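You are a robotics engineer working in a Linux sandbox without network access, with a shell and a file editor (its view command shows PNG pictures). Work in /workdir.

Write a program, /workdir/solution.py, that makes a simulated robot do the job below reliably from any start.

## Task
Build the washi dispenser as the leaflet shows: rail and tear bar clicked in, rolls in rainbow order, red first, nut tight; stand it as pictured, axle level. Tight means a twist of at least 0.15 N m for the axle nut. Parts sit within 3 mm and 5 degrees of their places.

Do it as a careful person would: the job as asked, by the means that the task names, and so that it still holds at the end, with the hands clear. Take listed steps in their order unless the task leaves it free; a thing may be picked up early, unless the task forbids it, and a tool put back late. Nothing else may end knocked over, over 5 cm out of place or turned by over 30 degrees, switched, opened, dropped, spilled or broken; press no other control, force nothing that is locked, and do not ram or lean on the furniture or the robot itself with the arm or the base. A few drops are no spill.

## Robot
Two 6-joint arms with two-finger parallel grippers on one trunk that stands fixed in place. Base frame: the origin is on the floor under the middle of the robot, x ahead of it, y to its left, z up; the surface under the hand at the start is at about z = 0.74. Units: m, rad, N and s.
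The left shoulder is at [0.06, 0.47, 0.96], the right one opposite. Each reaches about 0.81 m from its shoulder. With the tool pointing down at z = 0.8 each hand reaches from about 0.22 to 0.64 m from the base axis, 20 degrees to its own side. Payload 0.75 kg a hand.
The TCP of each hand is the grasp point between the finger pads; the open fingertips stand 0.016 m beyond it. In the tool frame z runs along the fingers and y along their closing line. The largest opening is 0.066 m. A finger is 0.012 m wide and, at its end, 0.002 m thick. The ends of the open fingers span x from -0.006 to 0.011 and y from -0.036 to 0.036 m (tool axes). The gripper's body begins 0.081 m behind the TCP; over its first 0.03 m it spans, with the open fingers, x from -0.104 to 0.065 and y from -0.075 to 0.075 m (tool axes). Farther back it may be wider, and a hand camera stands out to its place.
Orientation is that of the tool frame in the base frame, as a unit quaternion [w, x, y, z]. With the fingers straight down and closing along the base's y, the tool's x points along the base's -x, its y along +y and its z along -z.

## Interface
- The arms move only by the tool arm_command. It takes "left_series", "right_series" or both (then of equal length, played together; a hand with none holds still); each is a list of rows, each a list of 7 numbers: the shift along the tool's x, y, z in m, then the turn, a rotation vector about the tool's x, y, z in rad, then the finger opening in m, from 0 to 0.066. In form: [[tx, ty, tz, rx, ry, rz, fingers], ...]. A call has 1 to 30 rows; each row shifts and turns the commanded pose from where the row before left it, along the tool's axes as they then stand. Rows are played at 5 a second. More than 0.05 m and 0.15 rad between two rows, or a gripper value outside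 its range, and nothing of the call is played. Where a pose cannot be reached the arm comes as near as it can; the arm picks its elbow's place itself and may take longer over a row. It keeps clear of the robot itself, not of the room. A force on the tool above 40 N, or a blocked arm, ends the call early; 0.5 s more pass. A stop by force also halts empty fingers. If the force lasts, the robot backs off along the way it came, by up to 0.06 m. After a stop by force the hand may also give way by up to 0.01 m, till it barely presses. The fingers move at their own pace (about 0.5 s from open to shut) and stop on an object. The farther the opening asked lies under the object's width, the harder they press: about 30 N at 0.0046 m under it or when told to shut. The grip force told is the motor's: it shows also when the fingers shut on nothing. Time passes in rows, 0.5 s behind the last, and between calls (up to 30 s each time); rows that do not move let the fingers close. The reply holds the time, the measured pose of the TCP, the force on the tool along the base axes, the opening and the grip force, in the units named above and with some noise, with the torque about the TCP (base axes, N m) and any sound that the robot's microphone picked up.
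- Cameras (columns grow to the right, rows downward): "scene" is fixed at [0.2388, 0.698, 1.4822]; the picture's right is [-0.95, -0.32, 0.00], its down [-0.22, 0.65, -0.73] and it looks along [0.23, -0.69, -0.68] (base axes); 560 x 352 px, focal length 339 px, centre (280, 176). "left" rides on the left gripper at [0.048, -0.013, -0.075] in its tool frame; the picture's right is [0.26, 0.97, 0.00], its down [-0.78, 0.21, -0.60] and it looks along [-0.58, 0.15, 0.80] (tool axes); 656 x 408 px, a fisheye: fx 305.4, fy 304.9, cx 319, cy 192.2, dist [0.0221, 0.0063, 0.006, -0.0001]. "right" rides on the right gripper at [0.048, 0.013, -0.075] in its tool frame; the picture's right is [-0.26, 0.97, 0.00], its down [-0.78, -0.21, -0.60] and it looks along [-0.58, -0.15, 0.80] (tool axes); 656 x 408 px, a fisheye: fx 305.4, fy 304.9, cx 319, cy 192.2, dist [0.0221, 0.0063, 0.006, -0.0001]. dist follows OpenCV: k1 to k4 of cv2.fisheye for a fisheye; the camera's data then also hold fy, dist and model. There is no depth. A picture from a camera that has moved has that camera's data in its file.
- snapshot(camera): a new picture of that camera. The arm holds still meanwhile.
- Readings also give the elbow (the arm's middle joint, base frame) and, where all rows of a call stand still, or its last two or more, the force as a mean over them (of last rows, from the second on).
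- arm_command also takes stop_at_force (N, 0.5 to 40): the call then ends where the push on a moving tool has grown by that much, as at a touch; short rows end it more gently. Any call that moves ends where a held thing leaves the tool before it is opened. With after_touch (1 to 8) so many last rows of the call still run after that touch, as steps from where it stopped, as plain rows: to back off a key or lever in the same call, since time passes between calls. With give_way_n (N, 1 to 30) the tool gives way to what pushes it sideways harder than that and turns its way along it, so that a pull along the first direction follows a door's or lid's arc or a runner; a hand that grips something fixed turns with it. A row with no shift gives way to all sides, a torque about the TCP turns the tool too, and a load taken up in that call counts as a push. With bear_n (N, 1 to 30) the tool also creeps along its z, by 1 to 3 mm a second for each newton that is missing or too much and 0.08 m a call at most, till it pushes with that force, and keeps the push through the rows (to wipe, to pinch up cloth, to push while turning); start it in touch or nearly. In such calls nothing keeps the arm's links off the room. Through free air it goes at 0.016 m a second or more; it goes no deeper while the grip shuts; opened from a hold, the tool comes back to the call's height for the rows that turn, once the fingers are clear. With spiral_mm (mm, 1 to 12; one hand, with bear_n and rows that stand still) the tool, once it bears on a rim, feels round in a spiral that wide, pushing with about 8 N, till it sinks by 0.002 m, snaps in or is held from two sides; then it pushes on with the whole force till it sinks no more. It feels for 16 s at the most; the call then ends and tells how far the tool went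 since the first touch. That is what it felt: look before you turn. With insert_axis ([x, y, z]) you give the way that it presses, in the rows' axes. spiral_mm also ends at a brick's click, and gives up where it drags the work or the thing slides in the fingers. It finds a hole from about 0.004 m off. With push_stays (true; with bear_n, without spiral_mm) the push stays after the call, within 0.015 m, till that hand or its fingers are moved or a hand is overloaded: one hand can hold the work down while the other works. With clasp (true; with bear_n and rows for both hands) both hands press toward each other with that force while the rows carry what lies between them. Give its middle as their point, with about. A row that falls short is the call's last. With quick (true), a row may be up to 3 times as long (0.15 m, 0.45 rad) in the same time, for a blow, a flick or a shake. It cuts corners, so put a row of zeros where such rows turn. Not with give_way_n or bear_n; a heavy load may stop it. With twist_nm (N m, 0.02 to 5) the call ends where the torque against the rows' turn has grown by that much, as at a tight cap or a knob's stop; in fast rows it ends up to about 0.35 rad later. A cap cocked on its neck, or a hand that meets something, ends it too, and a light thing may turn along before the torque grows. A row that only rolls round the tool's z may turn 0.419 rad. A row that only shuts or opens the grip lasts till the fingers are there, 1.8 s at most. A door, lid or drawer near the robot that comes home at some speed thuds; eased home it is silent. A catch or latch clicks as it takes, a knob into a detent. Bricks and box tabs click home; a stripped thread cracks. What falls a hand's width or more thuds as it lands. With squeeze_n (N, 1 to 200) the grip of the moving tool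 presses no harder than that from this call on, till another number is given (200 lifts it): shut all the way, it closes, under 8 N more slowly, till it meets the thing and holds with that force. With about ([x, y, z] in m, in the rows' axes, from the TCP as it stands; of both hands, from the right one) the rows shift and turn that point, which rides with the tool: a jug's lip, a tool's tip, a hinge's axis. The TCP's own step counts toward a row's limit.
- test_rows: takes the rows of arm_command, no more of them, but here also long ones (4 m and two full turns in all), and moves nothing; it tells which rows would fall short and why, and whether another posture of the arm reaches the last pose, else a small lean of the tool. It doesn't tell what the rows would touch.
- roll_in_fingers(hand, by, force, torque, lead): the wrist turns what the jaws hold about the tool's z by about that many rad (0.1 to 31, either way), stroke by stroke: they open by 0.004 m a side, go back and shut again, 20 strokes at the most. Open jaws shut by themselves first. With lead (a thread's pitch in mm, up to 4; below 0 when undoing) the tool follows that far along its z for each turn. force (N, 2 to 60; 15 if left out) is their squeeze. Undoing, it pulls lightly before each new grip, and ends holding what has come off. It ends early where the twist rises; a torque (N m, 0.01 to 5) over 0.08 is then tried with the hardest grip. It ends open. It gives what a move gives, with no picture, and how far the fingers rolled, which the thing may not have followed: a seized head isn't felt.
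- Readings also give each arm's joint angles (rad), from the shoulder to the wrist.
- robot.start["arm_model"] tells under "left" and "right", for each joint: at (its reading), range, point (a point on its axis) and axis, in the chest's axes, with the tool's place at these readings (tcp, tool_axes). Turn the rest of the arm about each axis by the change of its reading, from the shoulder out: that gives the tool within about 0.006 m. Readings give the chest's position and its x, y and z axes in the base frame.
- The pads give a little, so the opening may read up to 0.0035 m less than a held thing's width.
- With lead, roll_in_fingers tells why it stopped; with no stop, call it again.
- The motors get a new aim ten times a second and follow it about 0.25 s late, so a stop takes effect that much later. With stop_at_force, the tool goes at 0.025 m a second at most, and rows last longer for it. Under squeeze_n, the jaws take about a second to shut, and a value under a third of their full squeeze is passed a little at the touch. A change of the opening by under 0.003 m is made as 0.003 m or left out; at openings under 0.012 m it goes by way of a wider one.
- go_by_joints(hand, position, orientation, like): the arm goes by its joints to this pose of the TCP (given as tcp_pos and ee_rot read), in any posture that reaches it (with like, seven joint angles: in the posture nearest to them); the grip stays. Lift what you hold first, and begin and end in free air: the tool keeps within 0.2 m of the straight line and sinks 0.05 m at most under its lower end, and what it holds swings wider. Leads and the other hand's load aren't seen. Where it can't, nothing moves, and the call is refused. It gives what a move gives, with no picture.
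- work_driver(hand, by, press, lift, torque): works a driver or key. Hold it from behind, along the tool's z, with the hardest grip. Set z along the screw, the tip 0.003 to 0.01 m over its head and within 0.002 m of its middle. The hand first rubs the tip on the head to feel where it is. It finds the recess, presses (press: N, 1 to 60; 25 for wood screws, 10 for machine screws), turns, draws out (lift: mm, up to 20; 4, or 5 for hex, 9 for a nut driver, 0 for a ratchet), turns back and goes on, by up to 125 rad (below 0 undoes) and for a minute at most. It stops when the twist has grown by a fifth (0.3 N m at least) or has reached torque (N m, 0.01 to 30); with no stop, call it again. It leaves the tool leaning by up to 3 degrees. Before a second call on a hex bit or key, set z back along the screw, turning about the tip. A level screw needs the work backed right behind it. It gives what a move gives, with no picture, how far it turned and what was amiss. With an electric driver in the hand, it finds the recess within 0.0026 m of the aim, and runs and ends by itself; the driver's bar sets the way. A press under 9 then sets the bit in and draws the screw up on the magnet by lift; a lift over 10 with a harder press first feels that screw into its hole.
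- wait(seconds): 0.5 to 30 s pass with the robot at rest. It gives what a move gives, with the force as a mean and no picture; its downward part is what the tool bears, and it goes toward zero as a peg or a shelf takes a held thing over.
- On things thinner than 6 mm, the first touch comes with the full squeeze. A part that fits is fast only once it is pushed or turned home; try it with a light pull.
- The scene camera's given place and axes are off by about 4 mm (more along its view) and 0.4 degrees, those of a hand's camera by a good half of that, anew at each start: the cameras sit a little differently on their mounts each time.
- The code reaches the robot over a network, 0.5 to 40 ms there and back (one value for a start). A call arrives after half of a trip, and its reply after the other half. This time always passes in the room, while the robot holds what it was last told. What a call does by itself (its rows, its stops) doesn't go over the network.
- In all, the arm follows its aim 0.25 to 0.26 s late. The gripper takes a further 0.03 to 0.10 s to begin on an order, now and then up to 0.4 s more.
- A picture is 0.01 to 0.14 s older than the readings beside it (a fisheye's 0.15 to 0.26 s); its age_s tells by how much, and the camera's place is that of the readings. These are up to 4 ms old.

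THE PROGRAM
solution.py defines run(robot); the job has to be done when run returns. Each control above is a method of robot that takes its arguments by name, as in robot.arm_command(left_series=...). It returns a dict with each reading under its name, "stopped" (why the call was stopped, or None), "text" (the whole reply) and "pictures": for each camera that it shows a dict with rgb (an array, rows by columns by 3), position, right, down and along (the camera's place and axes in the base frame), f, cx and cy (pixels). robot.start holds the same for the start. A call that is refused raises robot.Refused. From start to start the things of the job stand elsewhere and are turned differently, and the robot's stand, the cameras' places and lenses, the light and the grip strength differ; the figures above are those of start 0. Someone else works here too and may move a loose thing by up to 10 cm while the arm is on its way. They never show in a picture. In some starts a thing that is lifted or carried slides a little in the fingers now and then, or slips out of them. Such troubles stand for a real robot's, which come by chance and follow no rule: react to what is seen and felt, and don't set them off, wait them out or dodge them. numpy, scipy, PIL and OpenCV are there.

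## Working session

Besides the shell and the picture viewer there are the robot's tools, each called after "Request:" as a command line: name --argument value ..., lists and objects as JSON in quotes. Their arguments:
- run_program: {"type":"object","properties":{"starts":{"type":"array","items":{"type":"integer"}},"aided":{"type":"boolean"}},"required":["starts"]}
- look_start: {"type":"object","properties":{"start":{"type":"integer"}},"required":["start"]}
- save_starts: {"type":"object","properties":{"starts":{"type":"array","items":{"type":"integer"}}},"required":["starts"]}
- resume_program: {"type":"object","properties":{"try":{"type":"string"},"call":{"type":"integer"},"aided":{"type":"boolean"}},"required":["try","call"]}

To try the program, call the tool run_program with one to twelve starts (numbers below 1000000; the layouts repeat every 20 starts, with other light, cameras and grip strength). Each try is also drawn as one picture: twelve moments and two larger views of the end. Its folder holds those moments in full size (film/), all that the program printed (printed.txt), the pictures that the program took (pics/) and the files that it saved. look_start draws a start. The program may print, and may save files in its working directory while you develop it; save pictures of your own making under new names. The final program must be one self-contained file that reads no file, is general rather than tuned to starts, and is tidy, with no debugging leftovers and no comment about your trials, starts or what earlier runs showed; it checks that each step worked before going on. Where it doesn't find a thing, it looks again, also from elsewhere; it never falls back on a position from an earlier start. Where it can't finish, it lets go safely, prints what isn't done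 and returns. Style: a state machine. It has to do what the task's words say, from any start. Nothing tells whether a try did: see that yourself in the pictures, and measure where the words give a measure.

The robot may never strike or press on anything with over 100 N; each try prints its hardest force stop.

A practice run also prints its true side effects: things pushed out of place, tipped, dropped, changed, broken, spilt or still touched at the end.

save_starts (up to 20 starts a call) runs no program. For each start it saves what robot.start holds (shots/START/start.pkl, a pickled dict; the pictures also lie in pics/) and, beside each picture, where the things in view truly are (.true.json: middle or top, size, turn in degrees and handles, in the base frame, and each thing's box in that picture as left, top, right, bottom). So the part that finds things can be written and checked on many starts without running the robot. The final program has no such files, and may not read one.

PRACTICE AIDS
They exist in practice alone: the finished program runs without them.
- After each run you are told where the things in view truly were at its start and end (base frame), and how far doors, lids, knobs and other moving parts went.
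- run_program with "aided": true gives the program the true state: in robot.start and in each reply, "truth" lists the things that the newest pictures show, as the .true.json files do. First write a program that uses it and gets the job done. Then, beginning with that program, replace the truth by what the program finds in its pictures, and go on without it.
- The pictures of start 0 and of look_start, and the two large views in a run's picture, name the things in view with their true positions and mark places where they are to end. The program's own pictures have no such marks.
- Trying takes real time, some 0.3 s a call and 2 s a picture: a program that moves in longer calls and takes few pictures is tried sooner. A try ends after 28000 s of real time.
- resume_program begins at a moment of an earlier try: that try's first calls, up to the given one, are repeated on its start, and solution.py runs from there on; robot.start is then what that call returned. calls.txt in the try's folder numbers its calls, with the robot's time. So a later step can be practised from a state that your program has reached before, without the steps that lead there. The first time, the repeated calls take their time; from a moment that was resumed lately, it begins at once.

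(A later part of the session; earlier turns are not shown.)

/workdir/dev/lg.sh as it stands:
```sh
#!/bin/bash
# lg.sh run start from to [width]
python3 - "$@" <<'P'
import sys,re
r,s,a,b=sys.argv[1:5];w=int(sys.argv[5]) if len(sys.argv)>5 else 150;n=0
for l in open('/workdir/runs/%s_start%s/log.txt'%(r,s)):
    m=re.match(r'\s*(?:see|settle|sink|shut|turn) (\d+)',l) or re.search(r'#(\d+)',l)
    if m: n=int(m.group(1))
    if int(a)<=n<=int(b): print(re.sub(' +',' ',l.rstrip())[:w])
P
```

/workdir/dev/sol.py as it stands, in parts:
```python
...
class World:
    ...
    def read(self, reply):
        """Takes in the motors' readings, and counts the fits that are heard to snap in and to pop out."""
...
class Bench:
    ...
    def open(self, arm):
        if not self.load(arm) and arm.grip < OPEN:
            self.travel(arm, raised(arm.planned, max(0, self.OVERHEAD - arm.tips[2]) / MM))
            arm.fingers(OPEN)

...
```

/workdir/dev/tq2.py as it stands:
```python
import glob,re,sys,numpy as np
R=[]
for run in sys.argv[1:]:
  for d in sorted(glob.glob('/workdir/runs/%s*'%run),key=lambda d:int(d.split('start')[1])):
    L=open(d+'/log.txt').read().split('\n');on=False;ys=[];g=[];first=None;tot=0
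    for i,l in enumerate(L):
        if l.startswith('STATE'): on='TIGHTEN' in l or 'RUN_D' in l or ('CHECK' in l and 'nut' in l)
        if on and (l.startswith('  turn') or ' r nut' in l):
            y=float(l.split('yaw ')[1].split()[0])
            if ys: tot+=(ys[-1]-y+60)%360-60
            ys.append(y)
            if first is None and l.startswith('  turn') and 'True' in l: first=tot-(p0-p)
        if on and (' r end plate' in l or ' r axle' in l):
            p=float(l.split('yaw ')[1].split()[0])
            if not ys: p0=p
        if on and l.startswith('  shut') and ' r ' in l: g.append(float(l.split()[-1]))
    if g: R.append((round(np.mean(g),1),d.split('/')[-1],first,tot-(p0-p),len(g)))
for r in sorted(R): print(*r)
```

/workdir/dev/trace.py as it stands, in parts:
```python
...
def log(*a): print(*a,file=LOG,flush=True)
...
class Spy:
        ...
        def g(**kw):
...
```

```bash
cd /workdir; cp -r src old/src_044; python3 dev/sum.py 044; python3 dev/tq2.py 044
```

```text
== 044_start20 pecks fo3 te4 re1 or1 ye1 gr1 bl1 pu1 en2 nu3 clicks 1 snaps 2 turns ...........T74 T16 .T25 ..
   SURVEY ['foot rail'] SETBACK #72 the foot rail is nowhere to be seen [] @ find < on_survey
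   FIT ['tear bar'] TRUTH moved #284 axle [0.395, -0.021, 0.801] -54.0 -> [0.398, -0.018] yaw -54.0 tilt 1 z [0.74, 0.862]
   TIGHTEN [] TRUTH moved #751 axle [0.401, -0.017, 0.801] -51.0 -> [0.397, -0.02] yaw -52.0 tilt 0 z [0.74, 0.861]
    END #802 [] setbacks 1 clock 1269 real 2350
== 044_start21 pecks fo2 clicks 0 snaps 0 turns 
   FIT ['foot rail'] SETBACK #76 the foot rail does not show in the hand ['[0.311, -0.011] yaw -103.0 tilt 2 z [0.788, 0.897]'] @ take_aim < thread < on_fit
   FIT ['foot rail'] SETBACK #83 the foot rail does not show in the hand ['[0.312, -0.011] yaw -102.0 tilt 2 z [0.903, 1.011]'] @ take_aim < thread < on_fit
   FIT ['foot rail'] SETBACK #90 the foot rail does not show in the hand ['[0.308, -0.01] yaw -111.0 tilt 2 z [0.903, 1.011]'] @ take_aim < thread < on_fit
   FIT ['foot rail'] SETBACK #97 the foot rail does not show in the hand ['[0.309, -0.012] yaw -112.0 tilt 2 z [0.904, 1.012]'] @ take_aim < thread < on_fit
   FIT ['foot rail'] SETBACK #105 the foot rail does not show in the hand ['[0.308, -0.01] yaw -112.0 tilt 2 z [0.903, 1.012]'] @ take_aim < thread < on_fit
   CHECK ['foot rail'] SETBACK #157 the foot rail is not in its place [] @ on_check
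   FETCH ['foot rail'] SETBACK #203 the foot rail is nowhere to be seen [] @ find < fetch < on_fetch
    END #206 foot rail.. setbacks 6 clock 309 real 451
== 044_start22 pecks fo2 te3 re1 or1 ye1 gr1 bl1 pu1 en2 nu2 clicks 0 snaps 3 turns ...........T48 T25 T16 ..
   RUN_DOWN [] #525 TEXT ['heard: pop']
   RECLICK [] TRUTH moved #596 axle [0.331, -0.021, 0.801] -55.0 -> [0.33, -0.022] yaw -55.0 tilt 0 z [0.753, 0.875]
   RECLICK [] TRUTH moved #597 axle [0.33, -0.022, 0.814] -55.0 -> [0.362, -0.015] yaw -57.0 tilt 0 z [0.753, 0.875]
   RECLICK [] TRUTH moved #599 axle [0.362, -0.015, 0.814] -57.0 -> [0.362, -0.015] yaw -57.0 tilt 0 z [0.747, 0.868]
   RECLICK [] TRUTH moved #600 axle [0.362, -0.015, 0.807] -57.0 -> [0.363, -0.015] yaw -57.0 tilt 1 z [0.74, 0.862]
    END #684 [] setbacks 0 clock 1076 real 2091
== 044_start23 pecks fo2 te2 re1 or1 ye1 gr1 bl2 pu1 en2 nu2 clicks 0 snaps 2 turns ...........T32 T4 T39 ..
    END #654 [] setbacks 0 clock 1031 real 2069
== 044_start24 pecks fo4 te5 re1 or1 ye1 gr1 bl1 pu1 en2 nu1 clicks 1 snaps 2 turns ...........T41 T22 .T17 ..
   RUN_DOWN [] TRUTH moved #574 axle [0.386, -0.009, 0.8] -53.0 -> [0.383, -0.012] yaw -54.0 tilt 0 z [0.74, 0.862]
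    END #718 [] setbacks 0 clock 1118 real 2214
== 044_start25 pecks fo2 te3 re1 or1 ye1 gr1 bl1 pu1 en2 nu1 clicks 0 snaps 3 turns ...........T37 T7 T27 ..
   HOLD [] TEXT provoking
   HOLD [] #496 TEXT ['heard: pop']
   RECLICK [] TRUTH moved #647 axle [0.397, -0.068, 0.8] -51.0 -> [0.395, -0.07] yaw -51.0 tilt 1 z [0.752, 0.874]
   RECLICK [] TRUTH moved #648 axle [0.395, -0.07, 0.813] -51.0 -> [0.369, -0.064] yaw -58.0 tilt 1 z [0.752, 0.875]
   RECLICK [] TRUTH moved #650 axle [0.369, -0.064, 0.813] -58.0 -> [0.369, -0.062] yaw -58.0 tilt 1 z [0.746, 0.869]
   RECLICK [] TRUTH moved #651 axle [0.369, -0.062, 0.808] -58.0 -> [0.37, -0.064] yaw -59.0 tilt 1 z [0.74, 0.862]
    END #734 [] setbacks 0 clock 1173 real 2327
== 044_start26 pecks fo2 te2 re1 or1 ye1 gr1 bl1 pu1 en2 nu1 clicks 0 snaps 3 turns ...........T46 T7 T27 ..
   HOLD [] TEXT provoking
   HOLD [] #467 TEXT ['heard: pop']
   RECLICK [] TRUTH moved #618 axle [0.319, -0.013, 0.8] -49.0 -> [0.318, -0.014] yaw -49.0 tilt 1 z [0.753, 0.875]
   RECLICK [] TRUTH moved #619 axle [0.318, -0.014, 0.814] -49.0 -> [0.369, -0.021] yaw -58.0 tilt 0 z [0.753, 0.874]
   RECLICK [] TRUTH moved #621 axle [0.369, -0.021, 0.814] -58.0 -> [0.369, -0.021] yaw -58.0 tilt 0 z [0.747, 0.868]
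   RECLICK [] TRUTH moved #622 axle [0.369, -0.021, 0.807] -58.0 -> [0.37, -0.022] yaw -58.0 tilt 0 z [0.74, 0.862]
    END #703 [] setbacks 0 clock 1093 real 2191
== 044_start27 pecks fo2 te2 re1 or1 clicks 0 snaps 2 turns 
   CHECK ['orange'] SETBACK #235 the orange is not in its place [] @ on_check
   FETCH ['orange'] SETBACK #281 the orange is nowhere to be seen [] @ find < fetch < on_fetch
   CHECK ['orange'] SETBACK #289 the orange is not in its place [] @ on_check
   FETCH ['orange'] SETBACK #335 the orange is nowhere to be seen [] @ find < fetch < on_fetch
   CHECK ['orange'] SETBACK #343 the orange is not in its place [] @ on_check
   FETCH ['orange'] SETBACK #389 the orange is nowhere to be seen [] @ find < fetch < on_fetch
   CHECK ['orange'] SETBACK #397 the orange is not in its place [] @ on_check
    END #400 orange.. setbacks 6 clock 594 real 850
== 044_start28 pecks fo2 te2 re1 or1 ye1 gr1 bl1 pu1 en2 nu3 clicks 1 snaps 3 turns ...........T96 T5 T8 ..
   HOLD [] TEXT provoking
   HOLD [] #513 TEXT ['heard: pop']
   RECLICK [] TRUTH moved #662 axle [0.334, -0.02, 0.8] -54.0 -> [0.332, -0.022] yaw -54.0 tilt 1 z [0.751, 0.872]
   RECLICK [] TRUTH moved #663 axle [0.332, -0.022, 0.812] -54.0 -> [0.366, -0.023] yaw -58.0 tilt 0 z [0.752, 0.874]
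   RECLICK [] TRUTH moved #665 axle [0.366, -0.023, 0.813] -58.0 -> [0.367, -0.021] yaw -58.0 tilt 0 z [0.747, 0.868]
   RECLICK [] TRUTH moved #666 axle [0.367, -0.021, 0.807] -58.0 -> [0.368, -0.022] yaw -58.0 tilt 0 z [0.74, 0.862]
    END #750 [] setbacks 0 clock 1176 real 2267
== 044_start29 pecks fo7 te2 re1 or1 ye1 gr1 bl1 pu1 en2 nu1 clicks 0 snaps 3 turns ...........T42 T5 T15 ..
   HOLD [] TEXT provoking
   HOLD [] #525 TEXT ['heard: pop']
   RECLICK [] TRUTH moved #677 axle [0.312, -0.016, 0.801] -51.0 -> [0.311, -0.016] yaw -51.0 tilt 0 z [0.755, 0.876]
   RECLICK [] TRUTH moved #678 axle [0.311, -0.016, 0.815] -51.0 -> [0.367, -0.021] yaw -59.0 tilt 1 z [0.753, 0.875]
   RECLICK [] TRUTH moved #680 axle [0.367, -0.021, 0.814] -59.0 -> [0.368, -0.019] yaw -59.0 tilt 1 z [0.745, 0.867]
   RECLICK [] TRUTH moved #681 axle [0.368, -0.019, 0.806] -59.0 -> [0.369, -0.02] yaw -59.0 tilt 1 z [0.74, 0.862]
    END #767 [] setbacks 0 clock 1198 real 2339
== 044_start30 pecks fo3 te5 re1 or1 ye1 gr1 bl1 pu1 en2 nu1 clicks 1 snaps 2 turns ...........T18 T29 .T32 ..
    END #658 [] setbacks 0 clock 1042 real 2139
== 044_start31 pecks fo2 te4 re1 or1 ye1 gr1 bl1 pu1 en2 nu2 clicks 0 snaps 2 turns ...........T20 T26 .T3 ..
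   TIGHTEN [] TRUTH moved #597 axle [0.392, -0.015, 0.8] -49.0 -> [0.387, -0.019] yaw -50.0 tilt 0 z [0.74, 0.861]
    END #643 [] setbacks 0 clock 1031 real 2079
22.9 044_start22 2238.0 2275.0 16
22.9 044_start28 2264.0 2270.0 16
24.0 044_start30 2205.0 2263.0 17
25.1 044_start29 2229.0 2275.0 16
26.0 044_start20 2241.0 2262.0 17
26.0 044_start24 2214.0 2262.0 17
31.0 044_start31 2210.0 2291.0 17
32.9 044_start23 2220.0 2301.0 16
33.0 044_start25 2218.0 2288.0 16
33.0 044_start26 2234.0 2297.0 16
```

```bash
cd /workdir; dev/lg.sh 044 21 58 112 150; echo; dev/lg.sh 044 27 140 236 150
```

```text
 see 61 r foot rail True 68/0.61/0.9 g0 [ 508.4 -270.1 746. ][ -0.8 0. -93.9] [0.508, -0.273] yaw -94.0 tilt 0 z [0.746, 0.854]
 settle 64 r [-0.3 1.4 12.9] -> [-0.5 0.1 -0.2] 2
 see 65 r foot rail True 68/0.64/0.8 g0 [ 508.5 -270.1 746. ][ -0.7 0. -94.5] [0.508, -0.273] yaw -94.0 tilt 0 z [0.746, 0.854]
 settle 67 r [-0. -0.4 4.3] -> [ 0.2 -0.7 -0.1] 1
 see 68 r foot rail True 68/0.60/1.2 g0 [ 508.9 -269.9 746. ][ -0.5 -0. -94. ] [0.508, -0.273] yaw -94.0 tilt 0 z [0.746, 0.854]
 shut 69 r 10.5 33.1
STATE #70 FIT ['foot rail'] clock 118 real 160 cpu 5
 see 72 l axle True 202/0.89/1.8 g0 [345.7 -27.2 740.1][ -0. -0. -58.] [0.334, -0.021] yaw -59.0 tilt 0 z [0.74, 0.861]
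 see 73 r axle True 153/0.88/3.3 g0 [344.6 -28.4 740.1][ -0. -0. -58.3] [0.334, -0.021] yaw -59.0 tilt 0 z [0.74, 0.861]
 see 73 l foot rail True 76/0.47/1.4 g4 r [ 2.4 1.8 111.5][150.3 -96.8 1.5]
 see 73 r foot rail False 78/0.35/1.6 g5 r [ 2.4 1.8 111.5][150.3 -96.8 1.5] [0.307, -0.01] yaw -102.0 tilt 1 z [0.89, 0.998]
 see 75 l axle True 159/0.97/0.8 g0 [344.5 -28.3 740.2][ -0. -0. -58.3] [0.334, -0.021] yaw -59.0 tilt 0 z [0.74, 0.861]
 see 76 r axle True 128/0.93/2.0 g0 [344.3 -28.9 740.2][ -0. -0. -58.3] [0.334, -0.021] yaw -59.0 tilt 0 z [0.74, 0.861]
 see 76 l foot rail False 82/0.30/4.3 g3 r [ 2.6 1.7 111.5][150.4 -96.8 1.6] [0.311, -0.011] yaw -103.0 tilt 2 z [0.788, 0.897]
 see 76 r foot rail False 78/0.43/1.7 g5 r [ 2.6 1.7 111.5][150.4 -96.8 1.6] [0.311, -0.011] yaw -103.0 tilt 2 z [0.788, 0.897]
SETBACK #76 the foot rail does not show in the hand ['[0.311, -0.011] yaw -103.0 tilt 2 z [0.788, 0.897]'] @ take_aim < thread < on_fit
STATE #76 RECOVER ['foot rail'] clock 125 real 179 cpu 6
STATE #80 PLACE_BASE ['foot rail'] clock 133 real 188 cpu 6
STATE #80 FETCH ['foot rail'] clock 133 real 188 cpu 6
STATE #80 FIT ['foot rail'] clock 133 real 188 cpu 6
 see 82 l axle True 202/0.91/1.5 g0 [344.2 -28.4 740.2][ -0. -0. -58.4] [0.334, -0.021] yaw -59.0 tilt 0 z [0.74, 0.861]
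 see 83 r axle True 155/0.94/1.6 g0 [343.9 -29. 740.2][ 0. -0. -58.4] [0.334, -0.021] yaw -59.0 tilt 0 z [0.74, 0.861]
 see 83 l foot rail False 95/0.33/0.3 g4 r [ 2.6 1.7 111.5][150.4 -96.8 1.6] [0.312, -0.011] yaw -102.0 tilt 2 z [0.903, 1.011]
 see 83 r foot rail False 93/0.28/3.0 g4 r [ 2.6 1.7 111.5][150.4 -96.8 1.6] [0.312, -0.011] yaw -102.0 tilt 2 z [0.903, 1.011]
SETBACK #83 the foot rail does not show in the hand ['[0.312, -0.011] yaw -102.0 tilt 2 z [0.903, 1.011]'] @ take_aim < thread < on_fit
STATE #83 RECOVER ['foot rail'] clock 136 real 197 cpu 7
STATE #87 PLACE_BASE ['foot rail'] clock 143 real 204 cpu 7
STATE #87 FETCH ['foot rail'] clock 143 real 204 cpu 7
STATE #87 FIT ['foot rail'] clock 143 real 204 cpu 7
 see 89 l axle True 202/0.92/1.2 g0 [343.7 -28.4 740.2][ 0. -0. -58.3] [0.334, -0.021] yaw -59.0 tilt 0 z [0.74, 0.861]
 see 90 r axle True 153/0.94/1.0 g0 [343.5 -28.8 740.2][ 0. -0. -58.4] [0.334, -0.021] yaw -59.0 tilt 0 z [0.74, 0.861]
 see 90 l foot rail False 87/0.34/4.1 g2 r [ 2.6 1.7 111.5][150.4 -96.8 1.7] [0.308, -0.01] yaw -111.0 tilt 2 z [0.903, 1.011]
 see 90 r foot rail False 83/0.31/1.1 g1 r [ 2.6 1.7 111.5][150.4 -96.8 1.7] [0.308, -0.01] yaw -111.0 tilt 2 z [0.903, 1.011]
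SETBACK #90 the foot rail does not show in the hand ['[0.308, -0.01] yaw -111.0 tilt 2 z [0.903, 1.011]'] @ take_aim < thread < on_fit
STATE #90 RECOVER ['foot rail'] clock 146 real 212 cpu 7
STATE #94 PLACE_BASE ['foot rail'] clock 153 real 220 cpu 7
STATE #94 FETCH ['foot rail'] clock 153 real 220 cpu 7
STATE #94 FIT ['foot rail'] clock 153 real 220 cpu 7
 see 96 l axle True 202/0.87/1.2 g0 [343.5 -28.4 740.2][ 0. -0. -58.3] [0.334, -0.021] yaw -59.0 tilt 0 z [0.74, 0.861]
 see 97 r axle True 154/0.94/1.5 g0 [343.3 -29. 740.2][ 0. -0. -58.3] [0.334, -0.021] yaw -59.0 tilt 0 z [0.74, 0.861]
 see 97 l foot rail False 96/0.34/3.6 g4 r [ 2.7 1.6 111.5][150.5 -96.8 1.7] [0.309, -0.012] yaw -112.0 tilt 2 z [0.904, 1.012]
 see 97 r foot rail False 86/0.44/1.8 g2 r [ 2.7 1.6 111.5][150.5 -96.8 1.7] [0.309, -0.012] yaw -112.0 tilt 2 z [0.904, 1.012]
SETBACK #97 the foot rail does not show in the hand ['[0.309, -0.012] yaw -112.0 tilt 2 z [0.904, 1.012]'] @ take_aim < thread < on_fit
STATE #97 RECOVER ['foot rail'] clock 157 real 229 cpu 8
STATE #102 PLACE_BASE ['foot rail'] clock 165 real 239 cpu 8
STATE #102 FETCH ['foot rail'] clock 165 real 239 cpu 8
STATE #102 FIT ['foot rail'] clock 165 real 239 cpu 8
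 see 104 l axle True 202/0.86/1.3 g0 [343.2 -28.5 740.2][ 0. -0. -58.1] [0.334, -0.021] yaw -59.0 tilt 0 z [0.74, 0.861]
 see 105 r axle True 153/0.95/1.0 g0 [343.1 -28.8 740.2][ 0. -0. -58.1] [0.334, -0.021] yaw -59.0 tilt 0 z [0.74, 0.861]
 see 105 l foot rail False 94/0.35/4.4 g3 r [ 2.7 1.6 111.4][150.5 -96.9 1.7] [0.308, -0.01] yaw -112.0 tilt 2 z [0.903, 1.012]
 see 105 r foot rail False 79/0.41/2.3 g5 r [ 2.7 1.6 111.4][150.5 -96.9 1.7] [0.308, -0.01] yaw -112.0 tilt 2 z [0.903, 1.012]
SETBACK #105 the foot rail does not show in the hand ['[0.308, -0.01] yaw -112.0 tilt 2 z [0.903, 1.012]'] @ take_aim < thread < on_fit
STATE #105 RECOVER ['foot rail'] clock 169 real 247 cpu 8
STATE #109 PLACE_BASE ['foot rail'] clock 176 real 256 cpu 8
STATE #109 FETCH ['foot rail'] clock 176 real 256 cpu 8
STATE #109 FIT ['foot rail'] clock 176 real 256 cpu 8
 see 111 l axle True 202/0.86/0.8 g0 [343.1 -28.6 740.2][ 0. -0. -58.1] [0.334, -0.021] yaw -59.0 tilt 0 z [0.74, 0.861]
 see 112 r axle True 154/0.95/1.2 g0 [342.9 -29.1 740.2][ 0. -0. -58.2] [0.334, -0.021] yaw -59.0 tilt 0 z [0.74, 0.861]
 see 112 l foot rail False 65/0.41/4.2 g5 r [ 2.7 1.6 111.4][150.5 -96.9 1.7] [0.307, -0.013] yaw -111.0 tilt 2 z [0.904, 1.013]
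 see 112 r foot rail True 90/0.52/2.6 g3 r [ 0.6 -2.2 120.9][-148.5 94.8 -5.1]

 settle 140 r [ 2.9 -1.3 0.4] -> [ 0.6 1.1 -1.2] 2
 see 141 l axle False 143/0.25/2.5 g1 [329.8 -32.3 740. ][ -0. -0.1 -58.4] [0.293, -0.015] yaw -57.0 tilt 0 z [0.74, 0.861]
 see 142 r axle True 194/0.94/2.0 g0 [329.8 -32.3 740. ][ 0. -0.1 -58.4] [0.293, -0.015] yaw -57.0 tilt 0 z [0.74, 0.861]
 see 142 l tear bar False 62/0.03/0.8 g2 r [ 11.8 -0.7 100.4][ 126.7 -122.8 -5.4] [0.284, 0.024] yaw -55.0 tilt 0 z [0.752, 0.86]
 see 142 r tear bar True 66/0.91/0.4 g0 r [ 11.7 -0.7 100.4][ 127.2 -122.4 -5.3]
 sink 145 r [ 0.2 -0.9 -0.8] 3 [-2.8, -6.0, 5.8]
 settle 149 r [ 1.7 -0.9 4.3] -> [ 1.1 0.1 -0.5] 2
 see 150 l axle False 139/0.25/3.5 g1 [329.8 -32.3 740. ][ 0. -0.1 -58.4] [0.293, -0.015] yaw -57.0 tilt 0 z [0.74, 0.861]
 see 151 r axle True 188/0.90/1.1 g0 [329.9 -32.4 740. ][ -0. -0.1 -58.4] [0.293, -0.015] yaw -57.0 tilt 0 z [0.74, 0.861]
 see 151 l tear bar False 62/0.11/1.4 g4 r [ 11.7 -0.7 100.1][ 127.1 -122.4 -5.3] [0.279, 0.018] yaw -55.0 tilt 0 z [0.753, 0.861]
 see 151 r tear bar True 66/0.91/0.5 g0 r [ 11.7 -0.9 100.1][ 126.7 -123. -5.4]
 sink 155 r [-1.7 0.7 -6.9] 4 [-1.3, -2.6, 7.9]
 #158 TEXT ['heard: snap']
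STATE #163 CHECK ['tear bar'] clock 236 real 355 cpu 10
 see 166 l axle True 151/0.46/3.5 g1 [321.5 -42.5 740. ][ 0. -0.1 -58.7] [0.291, -0.015] yaw -55.0 tilt 0 z [0.74, 0.861]
 see 167 r axle True 217/0.89/3.0 g1 [328.7 -32.7 740. ][ 0. -0.1 -55.9] [0.291, -0.015] yaw -55.0 tilt 0 z [0.74, 0.861]
 see 167 l tear bar False 78/0.12/2.4 g1 a [-52. 3. 3.][0. 0. 0.] [0.275, 0.017] yaw -55.0 tilt 0 z [0.742, 0.85]
 see 167 r tear bar True 80/0.82/1.4 g0 a [-52. 3.1 2.7][ 0.3 -0.1 -0.7] [0.275, 0.017] yaw -55.0 tilt 0 z [0.742, 0.85]
STATE #167 PLACE_BASE ['red'] clock 239 real 363 cpu 10
STATE #167 FETCH ['red'] clock 239 real 363 cpu 10
 grasp red tilt 8 q [-0.31, 0.51, 1.92, -0.01, 0.53, -0.02]
 see 170 l red True 72/0.95/1.8 g0 [459.8 338.5 746.1][-0. -0.1 -0. ] [0.468, 0.339] yaw -117.0 tilt 0 z [0.746, 0.761]
 settle 173 l [-1.7 0.3 27.5] -> [ 0.6 -1. -1. ] 2
 see 174 l red True 72/0.95/0.6 g0 [459.8 338.4 746.1][-0. -0. -0.] [0.468, 0.339] yaw -117.0 tilt 0 z [0.746, 0.761]
 settle 177 l [ 0.2 -0.8 5. ] -> [ 0.8 -0.3 0.7] 2
 see 178 l red True 71/0.95/1.1 g0 [459.8 338.6 746.1][-0. 0. -0.] [0.468, 0.339] yaw -117.0 tilt 0 z [0.746, 0.761]
 shut 179 l 42.2 12.0
STATE #180 FIT ['red'] clock 260 real 392 cpu 11
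 see 182 l axle False 102/0.06/2.3 g0 [328.9 -32.8 740. ][ 0. -0.1 -56. ] [0.291, -0.015] yaw -55.0 tilt 0 z [0.74, 0.861]
 see 183 r axle True 249/0.95/1.7 g0 [329.6 -33. 740. ][ 0. -0.1 -55.9] [0.291, -0.015] yaw -55.0 tilt 0 z [0.74, 0.861]
 see 183 l red True 71/0.93/0.3 g0 l [ 4.7 -0.6 19.3][ -22.6 -170.1 1.2]
 see 183 r red None 52/0.36/1.7 g4 l [ 4.7 -0.6 19.3][ -22.6 -170.1 1.2] [0.342, -0.028] yaw -143.0 tilt 2 z [0.876, 0.893]
 see 185 l axle False 99/0.07/0.9 g1 [329.6 -33. 740. ][ 0. -0.1 -55.9] [0.291, -0.015] yaw -55.0 tilt 0 z [0.74, 0.861]
 see 186 r axle True 249/0.95/1.0 g0 [329.7 -32.9 740. ][ 0. -0.1 -55.9] [0.291, -0.015] yaw -55.0 tilt 0 z [0.74, 0.861]
 see 186 l red True 71/0.93/0.1 g0 l [ 4.7 -0.6 19.4][ -22.6 -170.2 1.2]
 see 186 r red True 29/0.52/1.0 g1 l [ 4.6 -0.6 22.2][ -22.6 -169.9 1.4]
 settle 189 l [4. 0.1 5.2] -> [0.6 1.2 1. ] 2
 see 190 l axle False 86/0.10/2.3 g0 [329.6 -32.8 740. ][ 0. -0.1 -55.9] [0.291, -0.015] yaw -55.0 tilt 0 z [0.74, 0.861]
 see 191 r axle True 235/0.95/0.6 g0 [329.7 -32.8 740. ][ 0. -0.1 -55.9] [0.291, -0.015] yaw -55.0 tilt 0 z [0.74, 0.861]
 see 191 l red True 71/0.95/2.2 g0 l [ 4.6 -0.6 19.5][ -22.6 -170.4 1.4]
 see 191 r red None 22/0.38/0.5 g1 l [ 4.6 -0.6 19.5][ -22.6 -170.4 1.4] [0.338, -0.032] yaw -144.0 tilt 1 z [0.848, 0.864]
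 sink 193 l [-0.4 2.9 -7.7] 2 [-3.7, 6.4, 0.2]
STATE #197 CHECK ['red'] clock 282 real 435 cpu 12
 see 200 l axle False 253/0.16/3.2 g1 [329.3 -32.2 740. ][ 0. -0.1 -55.8] [0.291, -0.015] yaw -55.0 tilt 0 z [0.74, 0.861]
 see 201 r axle True 223/0.89/0.8 g0 [329.7 -32.2 740. ][ 0. -0.1 -55.8] [0.291, -0.015] yaw -55.0 tilt 0 z [0.74, 0.861]
 see 201 l red True 23/0.59/1.9 g1 a [0. 0.6 9.3][-0.4 1.2 -0. ] [0.344, -0.034] yaw -143.0 tilt 15 z [0.737, 0.769]
 see 201 r red False 35/0.00/0.1 g0 a [0. 0.6 9.3][-0.4 1.2 -0. ] [0.344, -0.034] yaw -143.0 tilt 15 z [0.737, 0.769]
STATE #201 PLACE_BASE ['orange'] clock 284 real 443 cpu 12
STATE #201 FETCH ['orange'] clock 284 real 443 cpu 12
 grasp orange tilt 4 q [-0.58, 0.3, 2.35, -0.01, 0.39, -0.04]
 see 203 l orange True 73/0.95/1.4 g0 [307.6 302.8 746.1][-0. -0. -0.] [0.316, 0.303] yaw -147.0 tilt 0 z [0.746, 0.761]
 settle 206 l [-1.5 1.2 33.7] -> [ 0.5 -0.8 -0.5] 2
 see 207 l orange True 73/0.95/0.9 g0 [307.6 302.8 746.2][0. 0. 0.] [0.316, 0.303] yaw -147.0 tilt 0 z [0.746, 0.761]
 settle 209 l [-0.2 0. 5.5] -> [ 0.4 -0.9 0.5] 1
 see 210 l orange True 73/0.95/1.0 g0 [307.7 302.8 746.2][0.1 0.1 0. ] [0.316, 0.303] yaw -147.0 tilt 0 z [0.746, 0.761]
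 shut 211 l 43.2 10.4
STATE #212 FIT ['orange'] clock 301 real 465 cpu 13
 see 214 l axle False 101/0.23/2.1 g1 [330.3 -31.8 740. ][ 0. -0.1 -55.8] [0.291, -0.015] yaw -55.0 tilt 0 z [0.74, 0.861]
 see 215 r axle True 223/0.89/0.9 g0 [330.3 -32.1 740. ][ 0. -0.1 -56. ] [0.291, -0.015] yaw -55.0 tilt 0 z [0.74, 0.861]
 see 215 l orange True 73/0.88/0.4 g0 l [ 2.5 -0.6 19.3][ -45.2 -170.1 1.4]
 see 215 r orange True 41/0.47/1.7 g3 l [ 1.2 -0.9 33.3][ -45.2 -169.9 0.8]
 see 217 l axle False 82/0.34/2.1 g1 [330. -31.8 740. ][ 0. -0.1 -55.9] [0.291, -0.015] yaw -55.0 tilt 0 z [0.74, 0.861]
 see 218 r axle True 223/0.89/0.8 g0 [329.9 -31.7 740. ][ 0. -0.1 -56. ] [0.291, -0.015] yaw -55.0 tilt 0 z [0.74, 0.861]
 see 218 l orange True 73/0.90/4.5 g1 l [ 2.4 -0.6 19.3][ -45.5 -170.1 1.3]
 see 218 r orange True 40/0.45/1.5 g3 l [ 4. -0.8 32.1][ -46.1 -172.9 2.7]
 settle 223 l [ 3.5 -0.1 3. ] -> [ 0.9 -0.8 0.2] 4
 see 224 l axle False 89/0.20/1.8 g1 [329.9 -31.3 740. ][ 0. -0.1 -55.9] [0.291, -0.015] yaw -55.0 tilt 0 z [0.74, 0.861]
 see 225 r axle True 209/0.90/0.8 g0 [329.8 -31.4 740. ][ 0. -0.1 -56. ] [0.291, -0.015] yaw -55.0 tilt 0 z [0.74, 0.861]
 see 225 l orange True 73/0.90/2.7 g5 l [ 2.5 -0.5 19.3][ -45.7 -170.1 1.8]
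 see 225 r orange True 18/0.68/0.8 g5 l [ 2.6 -0.7 14.6][ -46.5 -173. -0.3]
 sink 227 l [-0.2 2.2 -7.1] 2 [1.4, -1.0, 1.2]
STATE #231 CHECK ['orange'] clock 326 real 506 cpu 14
 see 234 l axle False 235/0.15/2.5 g1 [330. -31.4 740. ][ 0. -0.1 -56. ] [0.291, -0.015] yaw -55.0 tilt 0 z [0.74, 0.861]
 see 235 r axle True 212/0.92/0.7 g0 [329.9 -31.5 740. ][ 0. -0.1 -55.8] [0.291, -0.015] yaw -55.0 tilt 0 z [0.74, 0.861]
 see 235 l orange False 34/0.37/0.8 g1 a [ 0. 0. 24.][0. 0. 0.] [0.376, -0.034] yaw -143.0 tilt 29 z [0.736, 0.778]
 see 235 r orange False 34/0.16/1.2 g1 a [ 0. 0. 24.][0. 0. 0.] [0.376, -0.034] yaw -143.0 tilt 29 z [0.736, 0.778]
SETBACK #235 the orange is not in its place [] @ on_check
STATE #235 RECOVER ['orange'] clock 329 real 513 cpu 15
```

```bash
cd /workdir; dev/lg.sh 044 27 0 100 140 | grep -E " l |STATE" | head -50
```

```text
STATE #0 SURVEY ['foot rail'] clock 0 real 0 cpu 0
 see 1 l tape tray True 129/0.97/1.6 g0 [397.9 320.7 740. ][ -0. -0. -86.4] [0.397, 0.32] yaw -84.0 tilt 0 z [0.74, 0.751]
 see 16 l tape tray True 104/0.95/1.6 g0 [389.3 323.1 740. ][ -0. 0. -84.] [0.397, 0.32] yaw -84.0 tilt 0 z [0.74, 0.751]
 see 18 l tape tray True 102/0.96/1.2 g0 [388.7 321.2 740. ][ -0. -0. -84.2] [0.397, 0.32] yaw -84.0 tilt 0 z [0.74, 0.751]
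 see 20 l tape tray True 115/0.95/1.4 g0 [389. 321.4 740. ][ -0. -0. -84.] [0.397, 0.32] yaw -84.0 tilt 0 z [0.74, 0.751]
 see 22 l tape tray True 106/0.95/1.0 g0 [389. 320.9 740. ][ -0. -0. -84.1] [0.397, 0.32] yaw -84.0 tilt 0 z [0.74, 0.751]
 see 24 l tape tray True 115/0.96/1.0 g0 [388.9 320.5 740. ][ -0. -0. -84.2] [0.397, 0.32] yaw -84.0 tilt 0 z [0.74, 0.751]
 see 26 l tape tray True 68/0.89/1.1 g0 [389.2 320.7 740. ][ -0. -0. -84.2] [0.397, 0.32] yaw -84.0 tilt 0 z [0.74, 0.751]
 see 28 l red True 67/0.94/0.7 g0 [460.3 338.3 746.1][ 0. -0.1 -0. ] [0.468, 0.339] yaw -117.0 tilt 0 z [0.746, 0.761]
 see 28 l orange True 72/0.95/0.3 g0 [307.9 302.8 746. ][-0. -0. 0.] [0.316, 0.303] yaw -147.0 tilt 0 z [0.746, 0.761]
 see 28 l yellow True 67/0.94/1.1 g0 [488.4 245.9 746.1][-0. -0.1 0. ] [0.498, 0.246] yaw -91.0 tilt 0 z [0.746, 0.761]
 see 28 l green True 40/0.91/0.2 g0 [267.7 401.4 746. ][0. 0. 0.] [0.276, 0.402] yaw 8.0 tilt 0 z [0.746, 0.761]
 see 28 l blue None 3/0.00/0.0 g0 [434. 418. 746.][0. 0. 0.] [0.445, 0.419] yaw 106.0 tilt 0 z [0.746, 0.761]
 see 40 l purple True 68/0.94/0.5 g0 [386.7 245.9 746. ][-0.1 -0.1 -0. ] [0.395, 0.246] yaw 7.0 tilt 0 z [0.746, 0.761]
STATE #45 PLACE_BASE ['foot rail'] clock 73 real 100 cpu 4
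 see 69 l axle False 203/0.18/3.6 g0 [330. -30. 740.][ 0. 0. -58.] [0.293, -0.015] yaw -57.0 tilt 0 z [0.74, 0.861]
STATE #70 FETCH ['foot rail'] clock 119 real 156 cpu 5
STATE #82 FIT ['foot rail'] clock 138 real 178 cpu 6
 see 84 l axle False 203/0.19/3.3 g0 [329.4 -29.9 740. ][ -0. -0. -58.1] [0.293, -0.015] yaw -57.0 tilt 0 z [0.74, 0.861]
 see 85 l foot rail False 86/0.08/2.4 g3 r [ 3.3 -0.9 92.4][-151.5 96.7 -0.3] [0.268, -0.006] yaw -102.0 tilt 2 z [0.888, 0.997]
 see 87 l axle False 191/0.14/3.7 g0 [329.2 -31. 740. ][ -0. -0. -58.5] [0.293, -0.015] yaw -57.0 tilt 0 z [0.74, 0.861]
 see 88 l foot rail True 77/0.53/1.0 g4 r [ 1.1 -1.9 106.8][-150.4 95.9 -1.4]
 see 92 l axle False 152/0.15/2.9 g0 [329. -31.3 740. ][ -0. -0. -58.4] [0.293, -0.015] yaw -57.0 tilt 0 z [0.74, 0.861]
 see 93 l foot rail False 77/0.42/2.8 g1 r [-0.6 -1.2 98.8][-149.2 96.2 -4. ] [0.273, -0.001] yaw -101.0 tilt 2 z [0.76, 0.868]
```

```bash
cd /workdir; cat dev/mj.py; python3 dev/mj.py 044 2 0.6 - 21:v0073_l_foot 21:v0073_r_foot 21:v0076_l_foot 21:v0076_r_foot; dev/lg.sh 044 21 112 160 150 | grep -v "axle True"
```

```text
import sys,glob,cv2,numpy as np
# usage: mj.py dir cols scale x0,y0,x1,y1(in 1x px or -) patterns...
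d,cols,sc,box=sys.argv[1],int(sys.argv[2]),float(sys.argv[3]),sys.argv[4]
ims=[]
for pat in sys.argv[5:]:
    for f in sorted(glob.glob(f'/workdir/runs/{d}*/{pat}*' if ':' not in pat else f'/workdir/runs/{d}_start'+pat.replace(':','/')+'*')):
        im=cv2.imread(f)
        if im is None: continue
        k=2 if f.endswith('jpg') else 1
        if box!='-':
            b=[int(v)*k for v in box.split(',')];im=im[b[1]:b[3],b[0]:b[2]]
        im=cv2.resize(im,None,fx=sc/k,fy=sc/k,interpolation=cv2.INTER_AREA if sc<k else cv2.INTER_CUBIC)
        if ims: im=cv2.resize(im,ims[0].shape[1::-1])
        cv2.putText(im,f.split('_start')[1][:-4],(3,12),0,.42,(0,255,255),1);ims.append(im)
while len(ims)%cols: ims.append(ims[0]*0)
cv2.imwrite('/workdir/view/a.png',np.vstack([np.hstack(ims[i:i+cols]) for i in range(0,len(ims),cols)]))
 see 112 l foot rail False 65/0.41/4.2 g5 r [ 2.7 1.6 111.4][150.5 -96.9 1.7] [0.307, -0.013] yaw -111.0 tilt 2 z [0.904, 1.013]
 see 112 r foot rail True 90/0.52/2.6 g3 r [ 0.6 -2.2 120.9][-148.5 94.8 -5.1]
 see 115 l foot rail False 82/0.28/2.5 g5 r [ 0.6 -2.2 120.9][-148.5 94.8 -5.1] [0.315, -0.01] yaw -112.0 tilt 6 z [0.797, 0.906]
 see 115 r foot rail True 91/0.67/1.7 g4 r [ 2.9 -2.8 138.9][-151.3 94.8 -0.2]
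 settle 118 r [-0. 1.4 3.4] -> [ 1.1 -0.9 -0.4] 2
 see 120 l foot rail True 78/0.63/6.0 g2 r [-11.2 -1.4 150.4][-149.7 97.4 -1.9]
 see 120 r foot rail False 69/0.29/1.6 g0 r [-11.2 -1.4 150.4][-149.7 97.4 -1.9] [0.317, -0.007] yaw -113.0 tilt 2 z [0.796, 0.905]
 sink 129 r [ -0.3 1.1 -24. ] 9 [1.0, 0.2, 1.9]
 settle 134 r [0.2 0.3 4.9] -> [ 0.9 -0.3 -1.1] 3
 see 136 l foot rail True 84/0.45/3.9 g5 r [-24.2 -12.5 117.1][-144.1 93.7 -2.1]
 see 136 r foot rail False 69/0.34/3.4 g5 r [-24.2 -12.5 117.1][-144.1 93.7 -2.1] [0.298, -0.013] yaw -113.0 tilt 2 z [0.784, 0.893]
 sink 145 r [ -0.1 -0.2 -26.8] 9 [0.4, 0.1, 1.2]
STATE #153 CHECK ['foot rail'] clock 228 real 338 cpu 10
 see 157 l foot rail False 81/0.15/3.5 g1 a [-38. -19.4 3. ][0. 0. 0.] [0.32, 0.008] yaw 111.0 tilt 90 z [0.748, 0.762]
 see 157 r foot rail False 81/0.07/2.0 g0 a [-38. -19.4 3. ][0. 0. 0.] [0.32, 0.008] yaw 111.0 tilt 90 z [0.748, 0.762]
SETBACK #157 the foot rail is not in its place [] @ on_check
STATE #157 RECOVER ['foot rail'] clock 231 real 345 cpu 11
```

View /workdir/view/a.png

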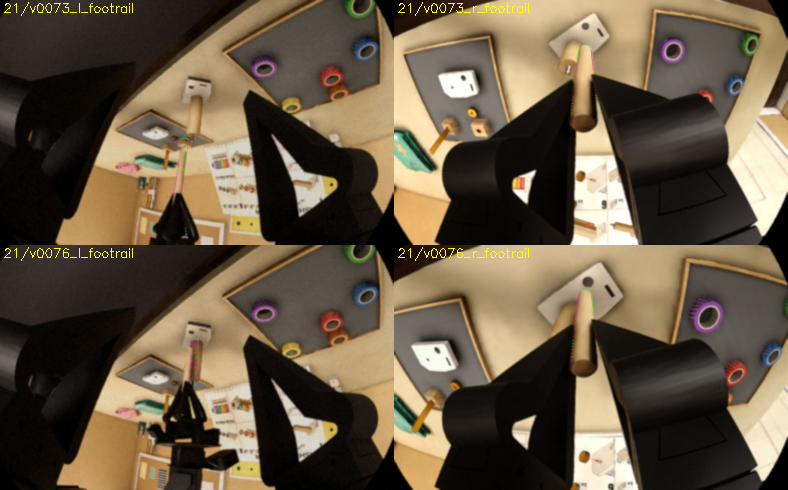

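```bash
cd /workdir; dev/lg.sh 044 27 0 70 140 | grep -E " r " | grep see| head -24; ls runs/044_start27/pics | head -8; ls runs/044_start27/pics | wc -l; du -sh runs; df -h . | tail -1
```

```text
 see 2 r parts tray True 102/0.96/2.9 g0 [ 387.2 -281.6 740. ][ -0. -0. -93.8] [0.388, -0.279] yaw -90.0 tilt 0 z [0.74, 0.771]
 see 4 r parts tray True 101/0.93/2.0 g0 [ 403. -284.6 740. ][ -0. -0. -90.9] [0.388, -0.279] yaw -90.0 tilt 0 z [0.74, 0.771]
 see 6 r parts tray True 116/0.94/2.9 g0 [ 407.8 -287. 740. ][ -0. -0. -91.5] [0.388, -0.279] yaw -90.0 tilt 0 z [0.74, 0.771]
 see 8 r parts tray True 104/0.93/1.5 g0 [ 408.1 -288.9 740. ][ -0. -0. -91.8] [0.388, -0.279] yaw -90.0 tilt 0 z [0.74, 0.771]
 see 10 r parts tray True 106/0.95/1.8 g0 [ 408.2 -288.1 740. ][ -0. -0. -91.6] [0.388, -0.279] yaw -90.0 tilt 0 z [0.74, 0.771]
 see 12 r parts tray True 107/0.95/1.1 g0 [ 407.9 -287.5 740. ][ -0. -0. -91.5] [0.388, -0.279] yaw -90.0 tilt 0 z [0.74, 0.771]
 see 14 r parts tray True 83/0.94/1.6 g0 [ 407.7 -286.3 740. ][ -0. -0. -91.4] [0.388, -0.279] yaw -90.0 tilt 0 z [0.74, 0.771]
 see 37 r blue True 66/0.74/1.1 g0 [480.5 403.4 746. ][ 0.1 -0.1 0. ] [0.445, 0.419] yaw 106.0 tilt 0 z [0.746, 0.761]
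 see 43 r axle True 197/0.98/0.7 g0 [324.6 -30.4 740. ][ 0. -0.1 103.7] [0.305, -0.04] yaw 105.0 tilt 0 z [0.74, 0.861]
 see 45 r foot rail True 69/0.77/0.2 g0 [ 478.4 -238.1 746. ][ 0.2 -0.2 -91.5] [0.458, -0.229] yaw -90.0 tilt 0 z [0.746, 0.854]
 see 45 r tear bar True 67/0.90/1.3 g0 [ 475.4 -338.5 746.1][ -1.4 -1.4 -93.6] [0.458, -0.327] yaw -90.0 tilt 1 z [0.746, 0.854]
 see 45 r end plate True 135/0.97/1.9 g0 [ 360.3 -264.8 758.6][ -0. 0. -91.3] [0.338, -0.243] yaw -90.0 tilt 0 z [0.758, 0.767]
 see 45 r nut True 58/0.89/0.2 g0 [ 427.2 -200.1 746. ][-0. -0. -0.] [0.406, -0.193] yaw 150.0 tilt 0 z [0.746, 0.757]
 see 47 r axle True 185/0.97/1.1 g0 [324.5 -30.3 740. ][ -0. -0.1 103.8] [0.305, -0.04] yaw 105.0 tilt 0 z [0.74, 0.861]
 see 51 r axle True 175/0.98/1.6 g0 [324.7 -30.4 740. ][ -0.1 -0.2 103.8] [0.305, -0.04] yaw 105.0 tilt 0 z [0.74, 0.861]
 see 55 r axle True 168/0.97/1.6 g0 [324.5 -30.6 740. ][ -0.1 -0.2 103.9] [0.305, -0.04] yaw 105.0 tilt 0 z [0.74, 0.861]
 see 61 r axle True 164/0.93/0.3 g0 r [ 4.8 -0.4 104. ][ 46.6 173.7 -0.1]
 see 70 r axle True 172/0.98/1.4 g0 [329.6 -29.9 740. ][ -0. -0. -58.1] [0.293, -0.015] yaw -57.0 tilt 0 z [0.74, 0.861]
000_left.json
000_left.png
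000_right.json
000_right.png
000_scene.json
000_scene.png
001_left.json
001_left.png
278
5.4G	runs
/dev/vda        252G  6.9G   75G   9% /
```

```bash
cd /workdir; cat > dev/st1.py <<'E'
import glob,re,numpy as np,sys
np.set_printoptions(precision=1,suppress=True,linewidth=160)
seen={}
for d in sorted(glob.glob('/workdir/runs/0[34]*_start*')):
    try: L=open(d+'/log.txt').read().split('\n')
    except: continue
    r={}
    for l in L:
        m=re.match(r'  see \d+ (\w) (\w+) tray True \S+ g\d+ +\[(.*?)\]\[(.*?)\] \[(.*?)\] yaw (\S+)',l)
        if m:
            e=np.array(m[3].split(),float)[:2];t=np.array(m[5].split(','),float)*1e3;sh=np.array([60,470 if m[1]=='l' else -470])
            u=(t-sh)/np.linalg.norm(t-sh);r[m[1]]=[(e-t)@u,np.degrees((e-t)@[-u[1],u[0]]/np.linalg.norm(t-sh))]
    if len(r)==2: seen[int(d.split('start')[1])]=r['l']+r['r']
A=np.array(list(seen.values()));print(len(A),'sd',A.std(0),'mean',A.mean(0),'max',np.abs(A).max(0));print(np.sort(np.r_[A[:,1],A[:,3]]));print(np.sort(np.r_[A[:,0],A[:,2]]))
for d in sorted(glob.glob('/workdir/runs/035_*')+glob.glob('/workdir/runs/044_*')):
    o={'l':[],'r':[],'s':[]};st=''
    for l in open(d+'/log.txt'):
        if l.startswith('STATE'): st=l.split()[2]
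        m=re.match(r'  see \d+ (\w) foot rail (\w+) \d+/(.*?)/\S+ g(\d)',l)
        if m and st in('FIT','SURVEY'): o[m[1] if st=='FIT' else 's'].append(m[3][2:]+('' if m[4]=='0' else 'abcdef'[int(m[4])-1])+('' if m[2]=='True' else '-'))
    print(d[-11:],*[k+': '+' '.join(v[:5]) for k,v in o.items()],sep=' | ')
E
python3 dev/st1.py; python3 dev/mj.py 044 4 2 260,40,390,230 21:v0073_r_foot 21:v0076_r_foot 21:v0083_r_foot 21:v0112_r_foot
```

```text
32 sd [6.2 0.8 4.7 0.9] mean [-1.8  0.3  0.8 -0.1] max [13.7  1.8 13.4  2.4]
[-2.4 -2.1 -1.5 -1.3 -1.1 -1.1 -1.  -0.9 -0.8 -0.7 -0.7 -0.6 -0.6 -0.6 -0.5 -0.5 -0.5 -0.5 -0.4 -0.4 -0.3 -0.3 -0.3 -0.2 -0.2 -0.2 -0.2 -0.1 -0.1 -0.  -0.
 -0.   0.   0.1  0.1  0.2  0.3  0.3  0.3  0.3  0.3  0.4  0.5  0.5  0.6  0.6  0.6  0.7  0.7  0.7  0.8  0.8  0.8  0.9  0.9  1.2  1.2  1.4  1.4  1.6  1.6  1.7
  1.7  1.8]
[-8.2 -8.1 -8.  -7.7 -7.6 -7.4 -7.1 -6.9 -6.9 -6.8 -6.6 -5.9 -5.7 -5.6 -5.6 -5.2 -5.  -4.6 -4.2 -4.  -3.8 -3.8 -3.2 -3.1 -3.1 -2.4 -2.2 -1.9 -1.5 -1.3 -0.7
 -0.5 -0.4 -0.3 -0.3 -0.2  0.1  0.2  0.6  0.7  1.2  1.3  1.3  1.4  1.4  1.5  1.7  1.9  2.5  2.5  2.6  2.6  2.6  2.7  3.5  3.6  4.3  8.  11.6 11.7 12.4 13.2
 13.4 13.7]
/035_start1 | l: 54 57 50e 55 | r: 48 79 88 83a | s: 72
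035_start10 | l: 49 50 52 55 | r: 51 76 85 84 | s: 83
035_start12 | l: 48e 60e 44e- 49b 48e | r: 54 62c 65 70 60 | s: 63- 75
035_start14 | l: 60 54 59 59 | r: 49 68 75 79 | s: 80
035_start15 | l: 53d 39b- 62a 57b 61b | r: 44e- 48e 69 66 68 | s: 72
035_start17 | l: 52 68 59 68 | r: 58 67 86 78 | s: 89
035_start18 | l: 59 50e 45a 60e 60 | r: 76 71 81 78 78 | s: 69- 85
035_start19 | l: 52 46 46 56 | r: 59 71 79 79 | s: 87
/035_start4 | l: 54 49 47a 55a | r: 78 66 59 61 | s: 90
/035_start6 | l: 67 47 60 63a 66 | r: 69 82 90 74 81 | s: 89
/035_start7 | l: 43d- 50 67 56 | r: 71 81 87 88 | s: 85
/035_start9 | l: 41d- 48 53 61a 62a | r: 61 74 79 80 72 | s: 75
044_start20 | l: 55 43a- 43b- 58 56a | r: 61 61 62 69 66 | s: 64- 59- 67- 68- 44-
044_start21 | l: 47d 30c- 33d- 34b- 34d- | r: 35e- 43e- 28d- 31a- 44b- | s: 71
044_start22 | l: 56 49e 56 59a | r: 65 78 90 85 | s: 76
044_start23 | l: 58 46 47 54 | r: 48b 73 78 80 | s: 78
044_start24 | l: 51 48 44a- 64 52 | r: 72 73 82 84 82 | s: 74
044_start25 | l: 59 51 46a 65 | r: 72 81 85a 88 | s: 75
044_start26 | l: 57 41c- 55 54 | r: 49 65 73 63 | s: 71
044_start27 | l: 08c- 53d 42a- 52e | r: 52 73a 80 86 | s: 77
044_start28 | l: 43d- 53 62e 61 | r: 59 70 77 81 | s: 79
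044_start29 | l: 47a 48 65 64a 65a | r: 68a 76 80 69 80 | s: 83
044_start30 | l: 51 54 59 67a 54 | r: 54 75 88 78 71 | s: 74
044_start31 | l: 58 48 47a 59 | r: 67 67 74 68 | s: 73
```

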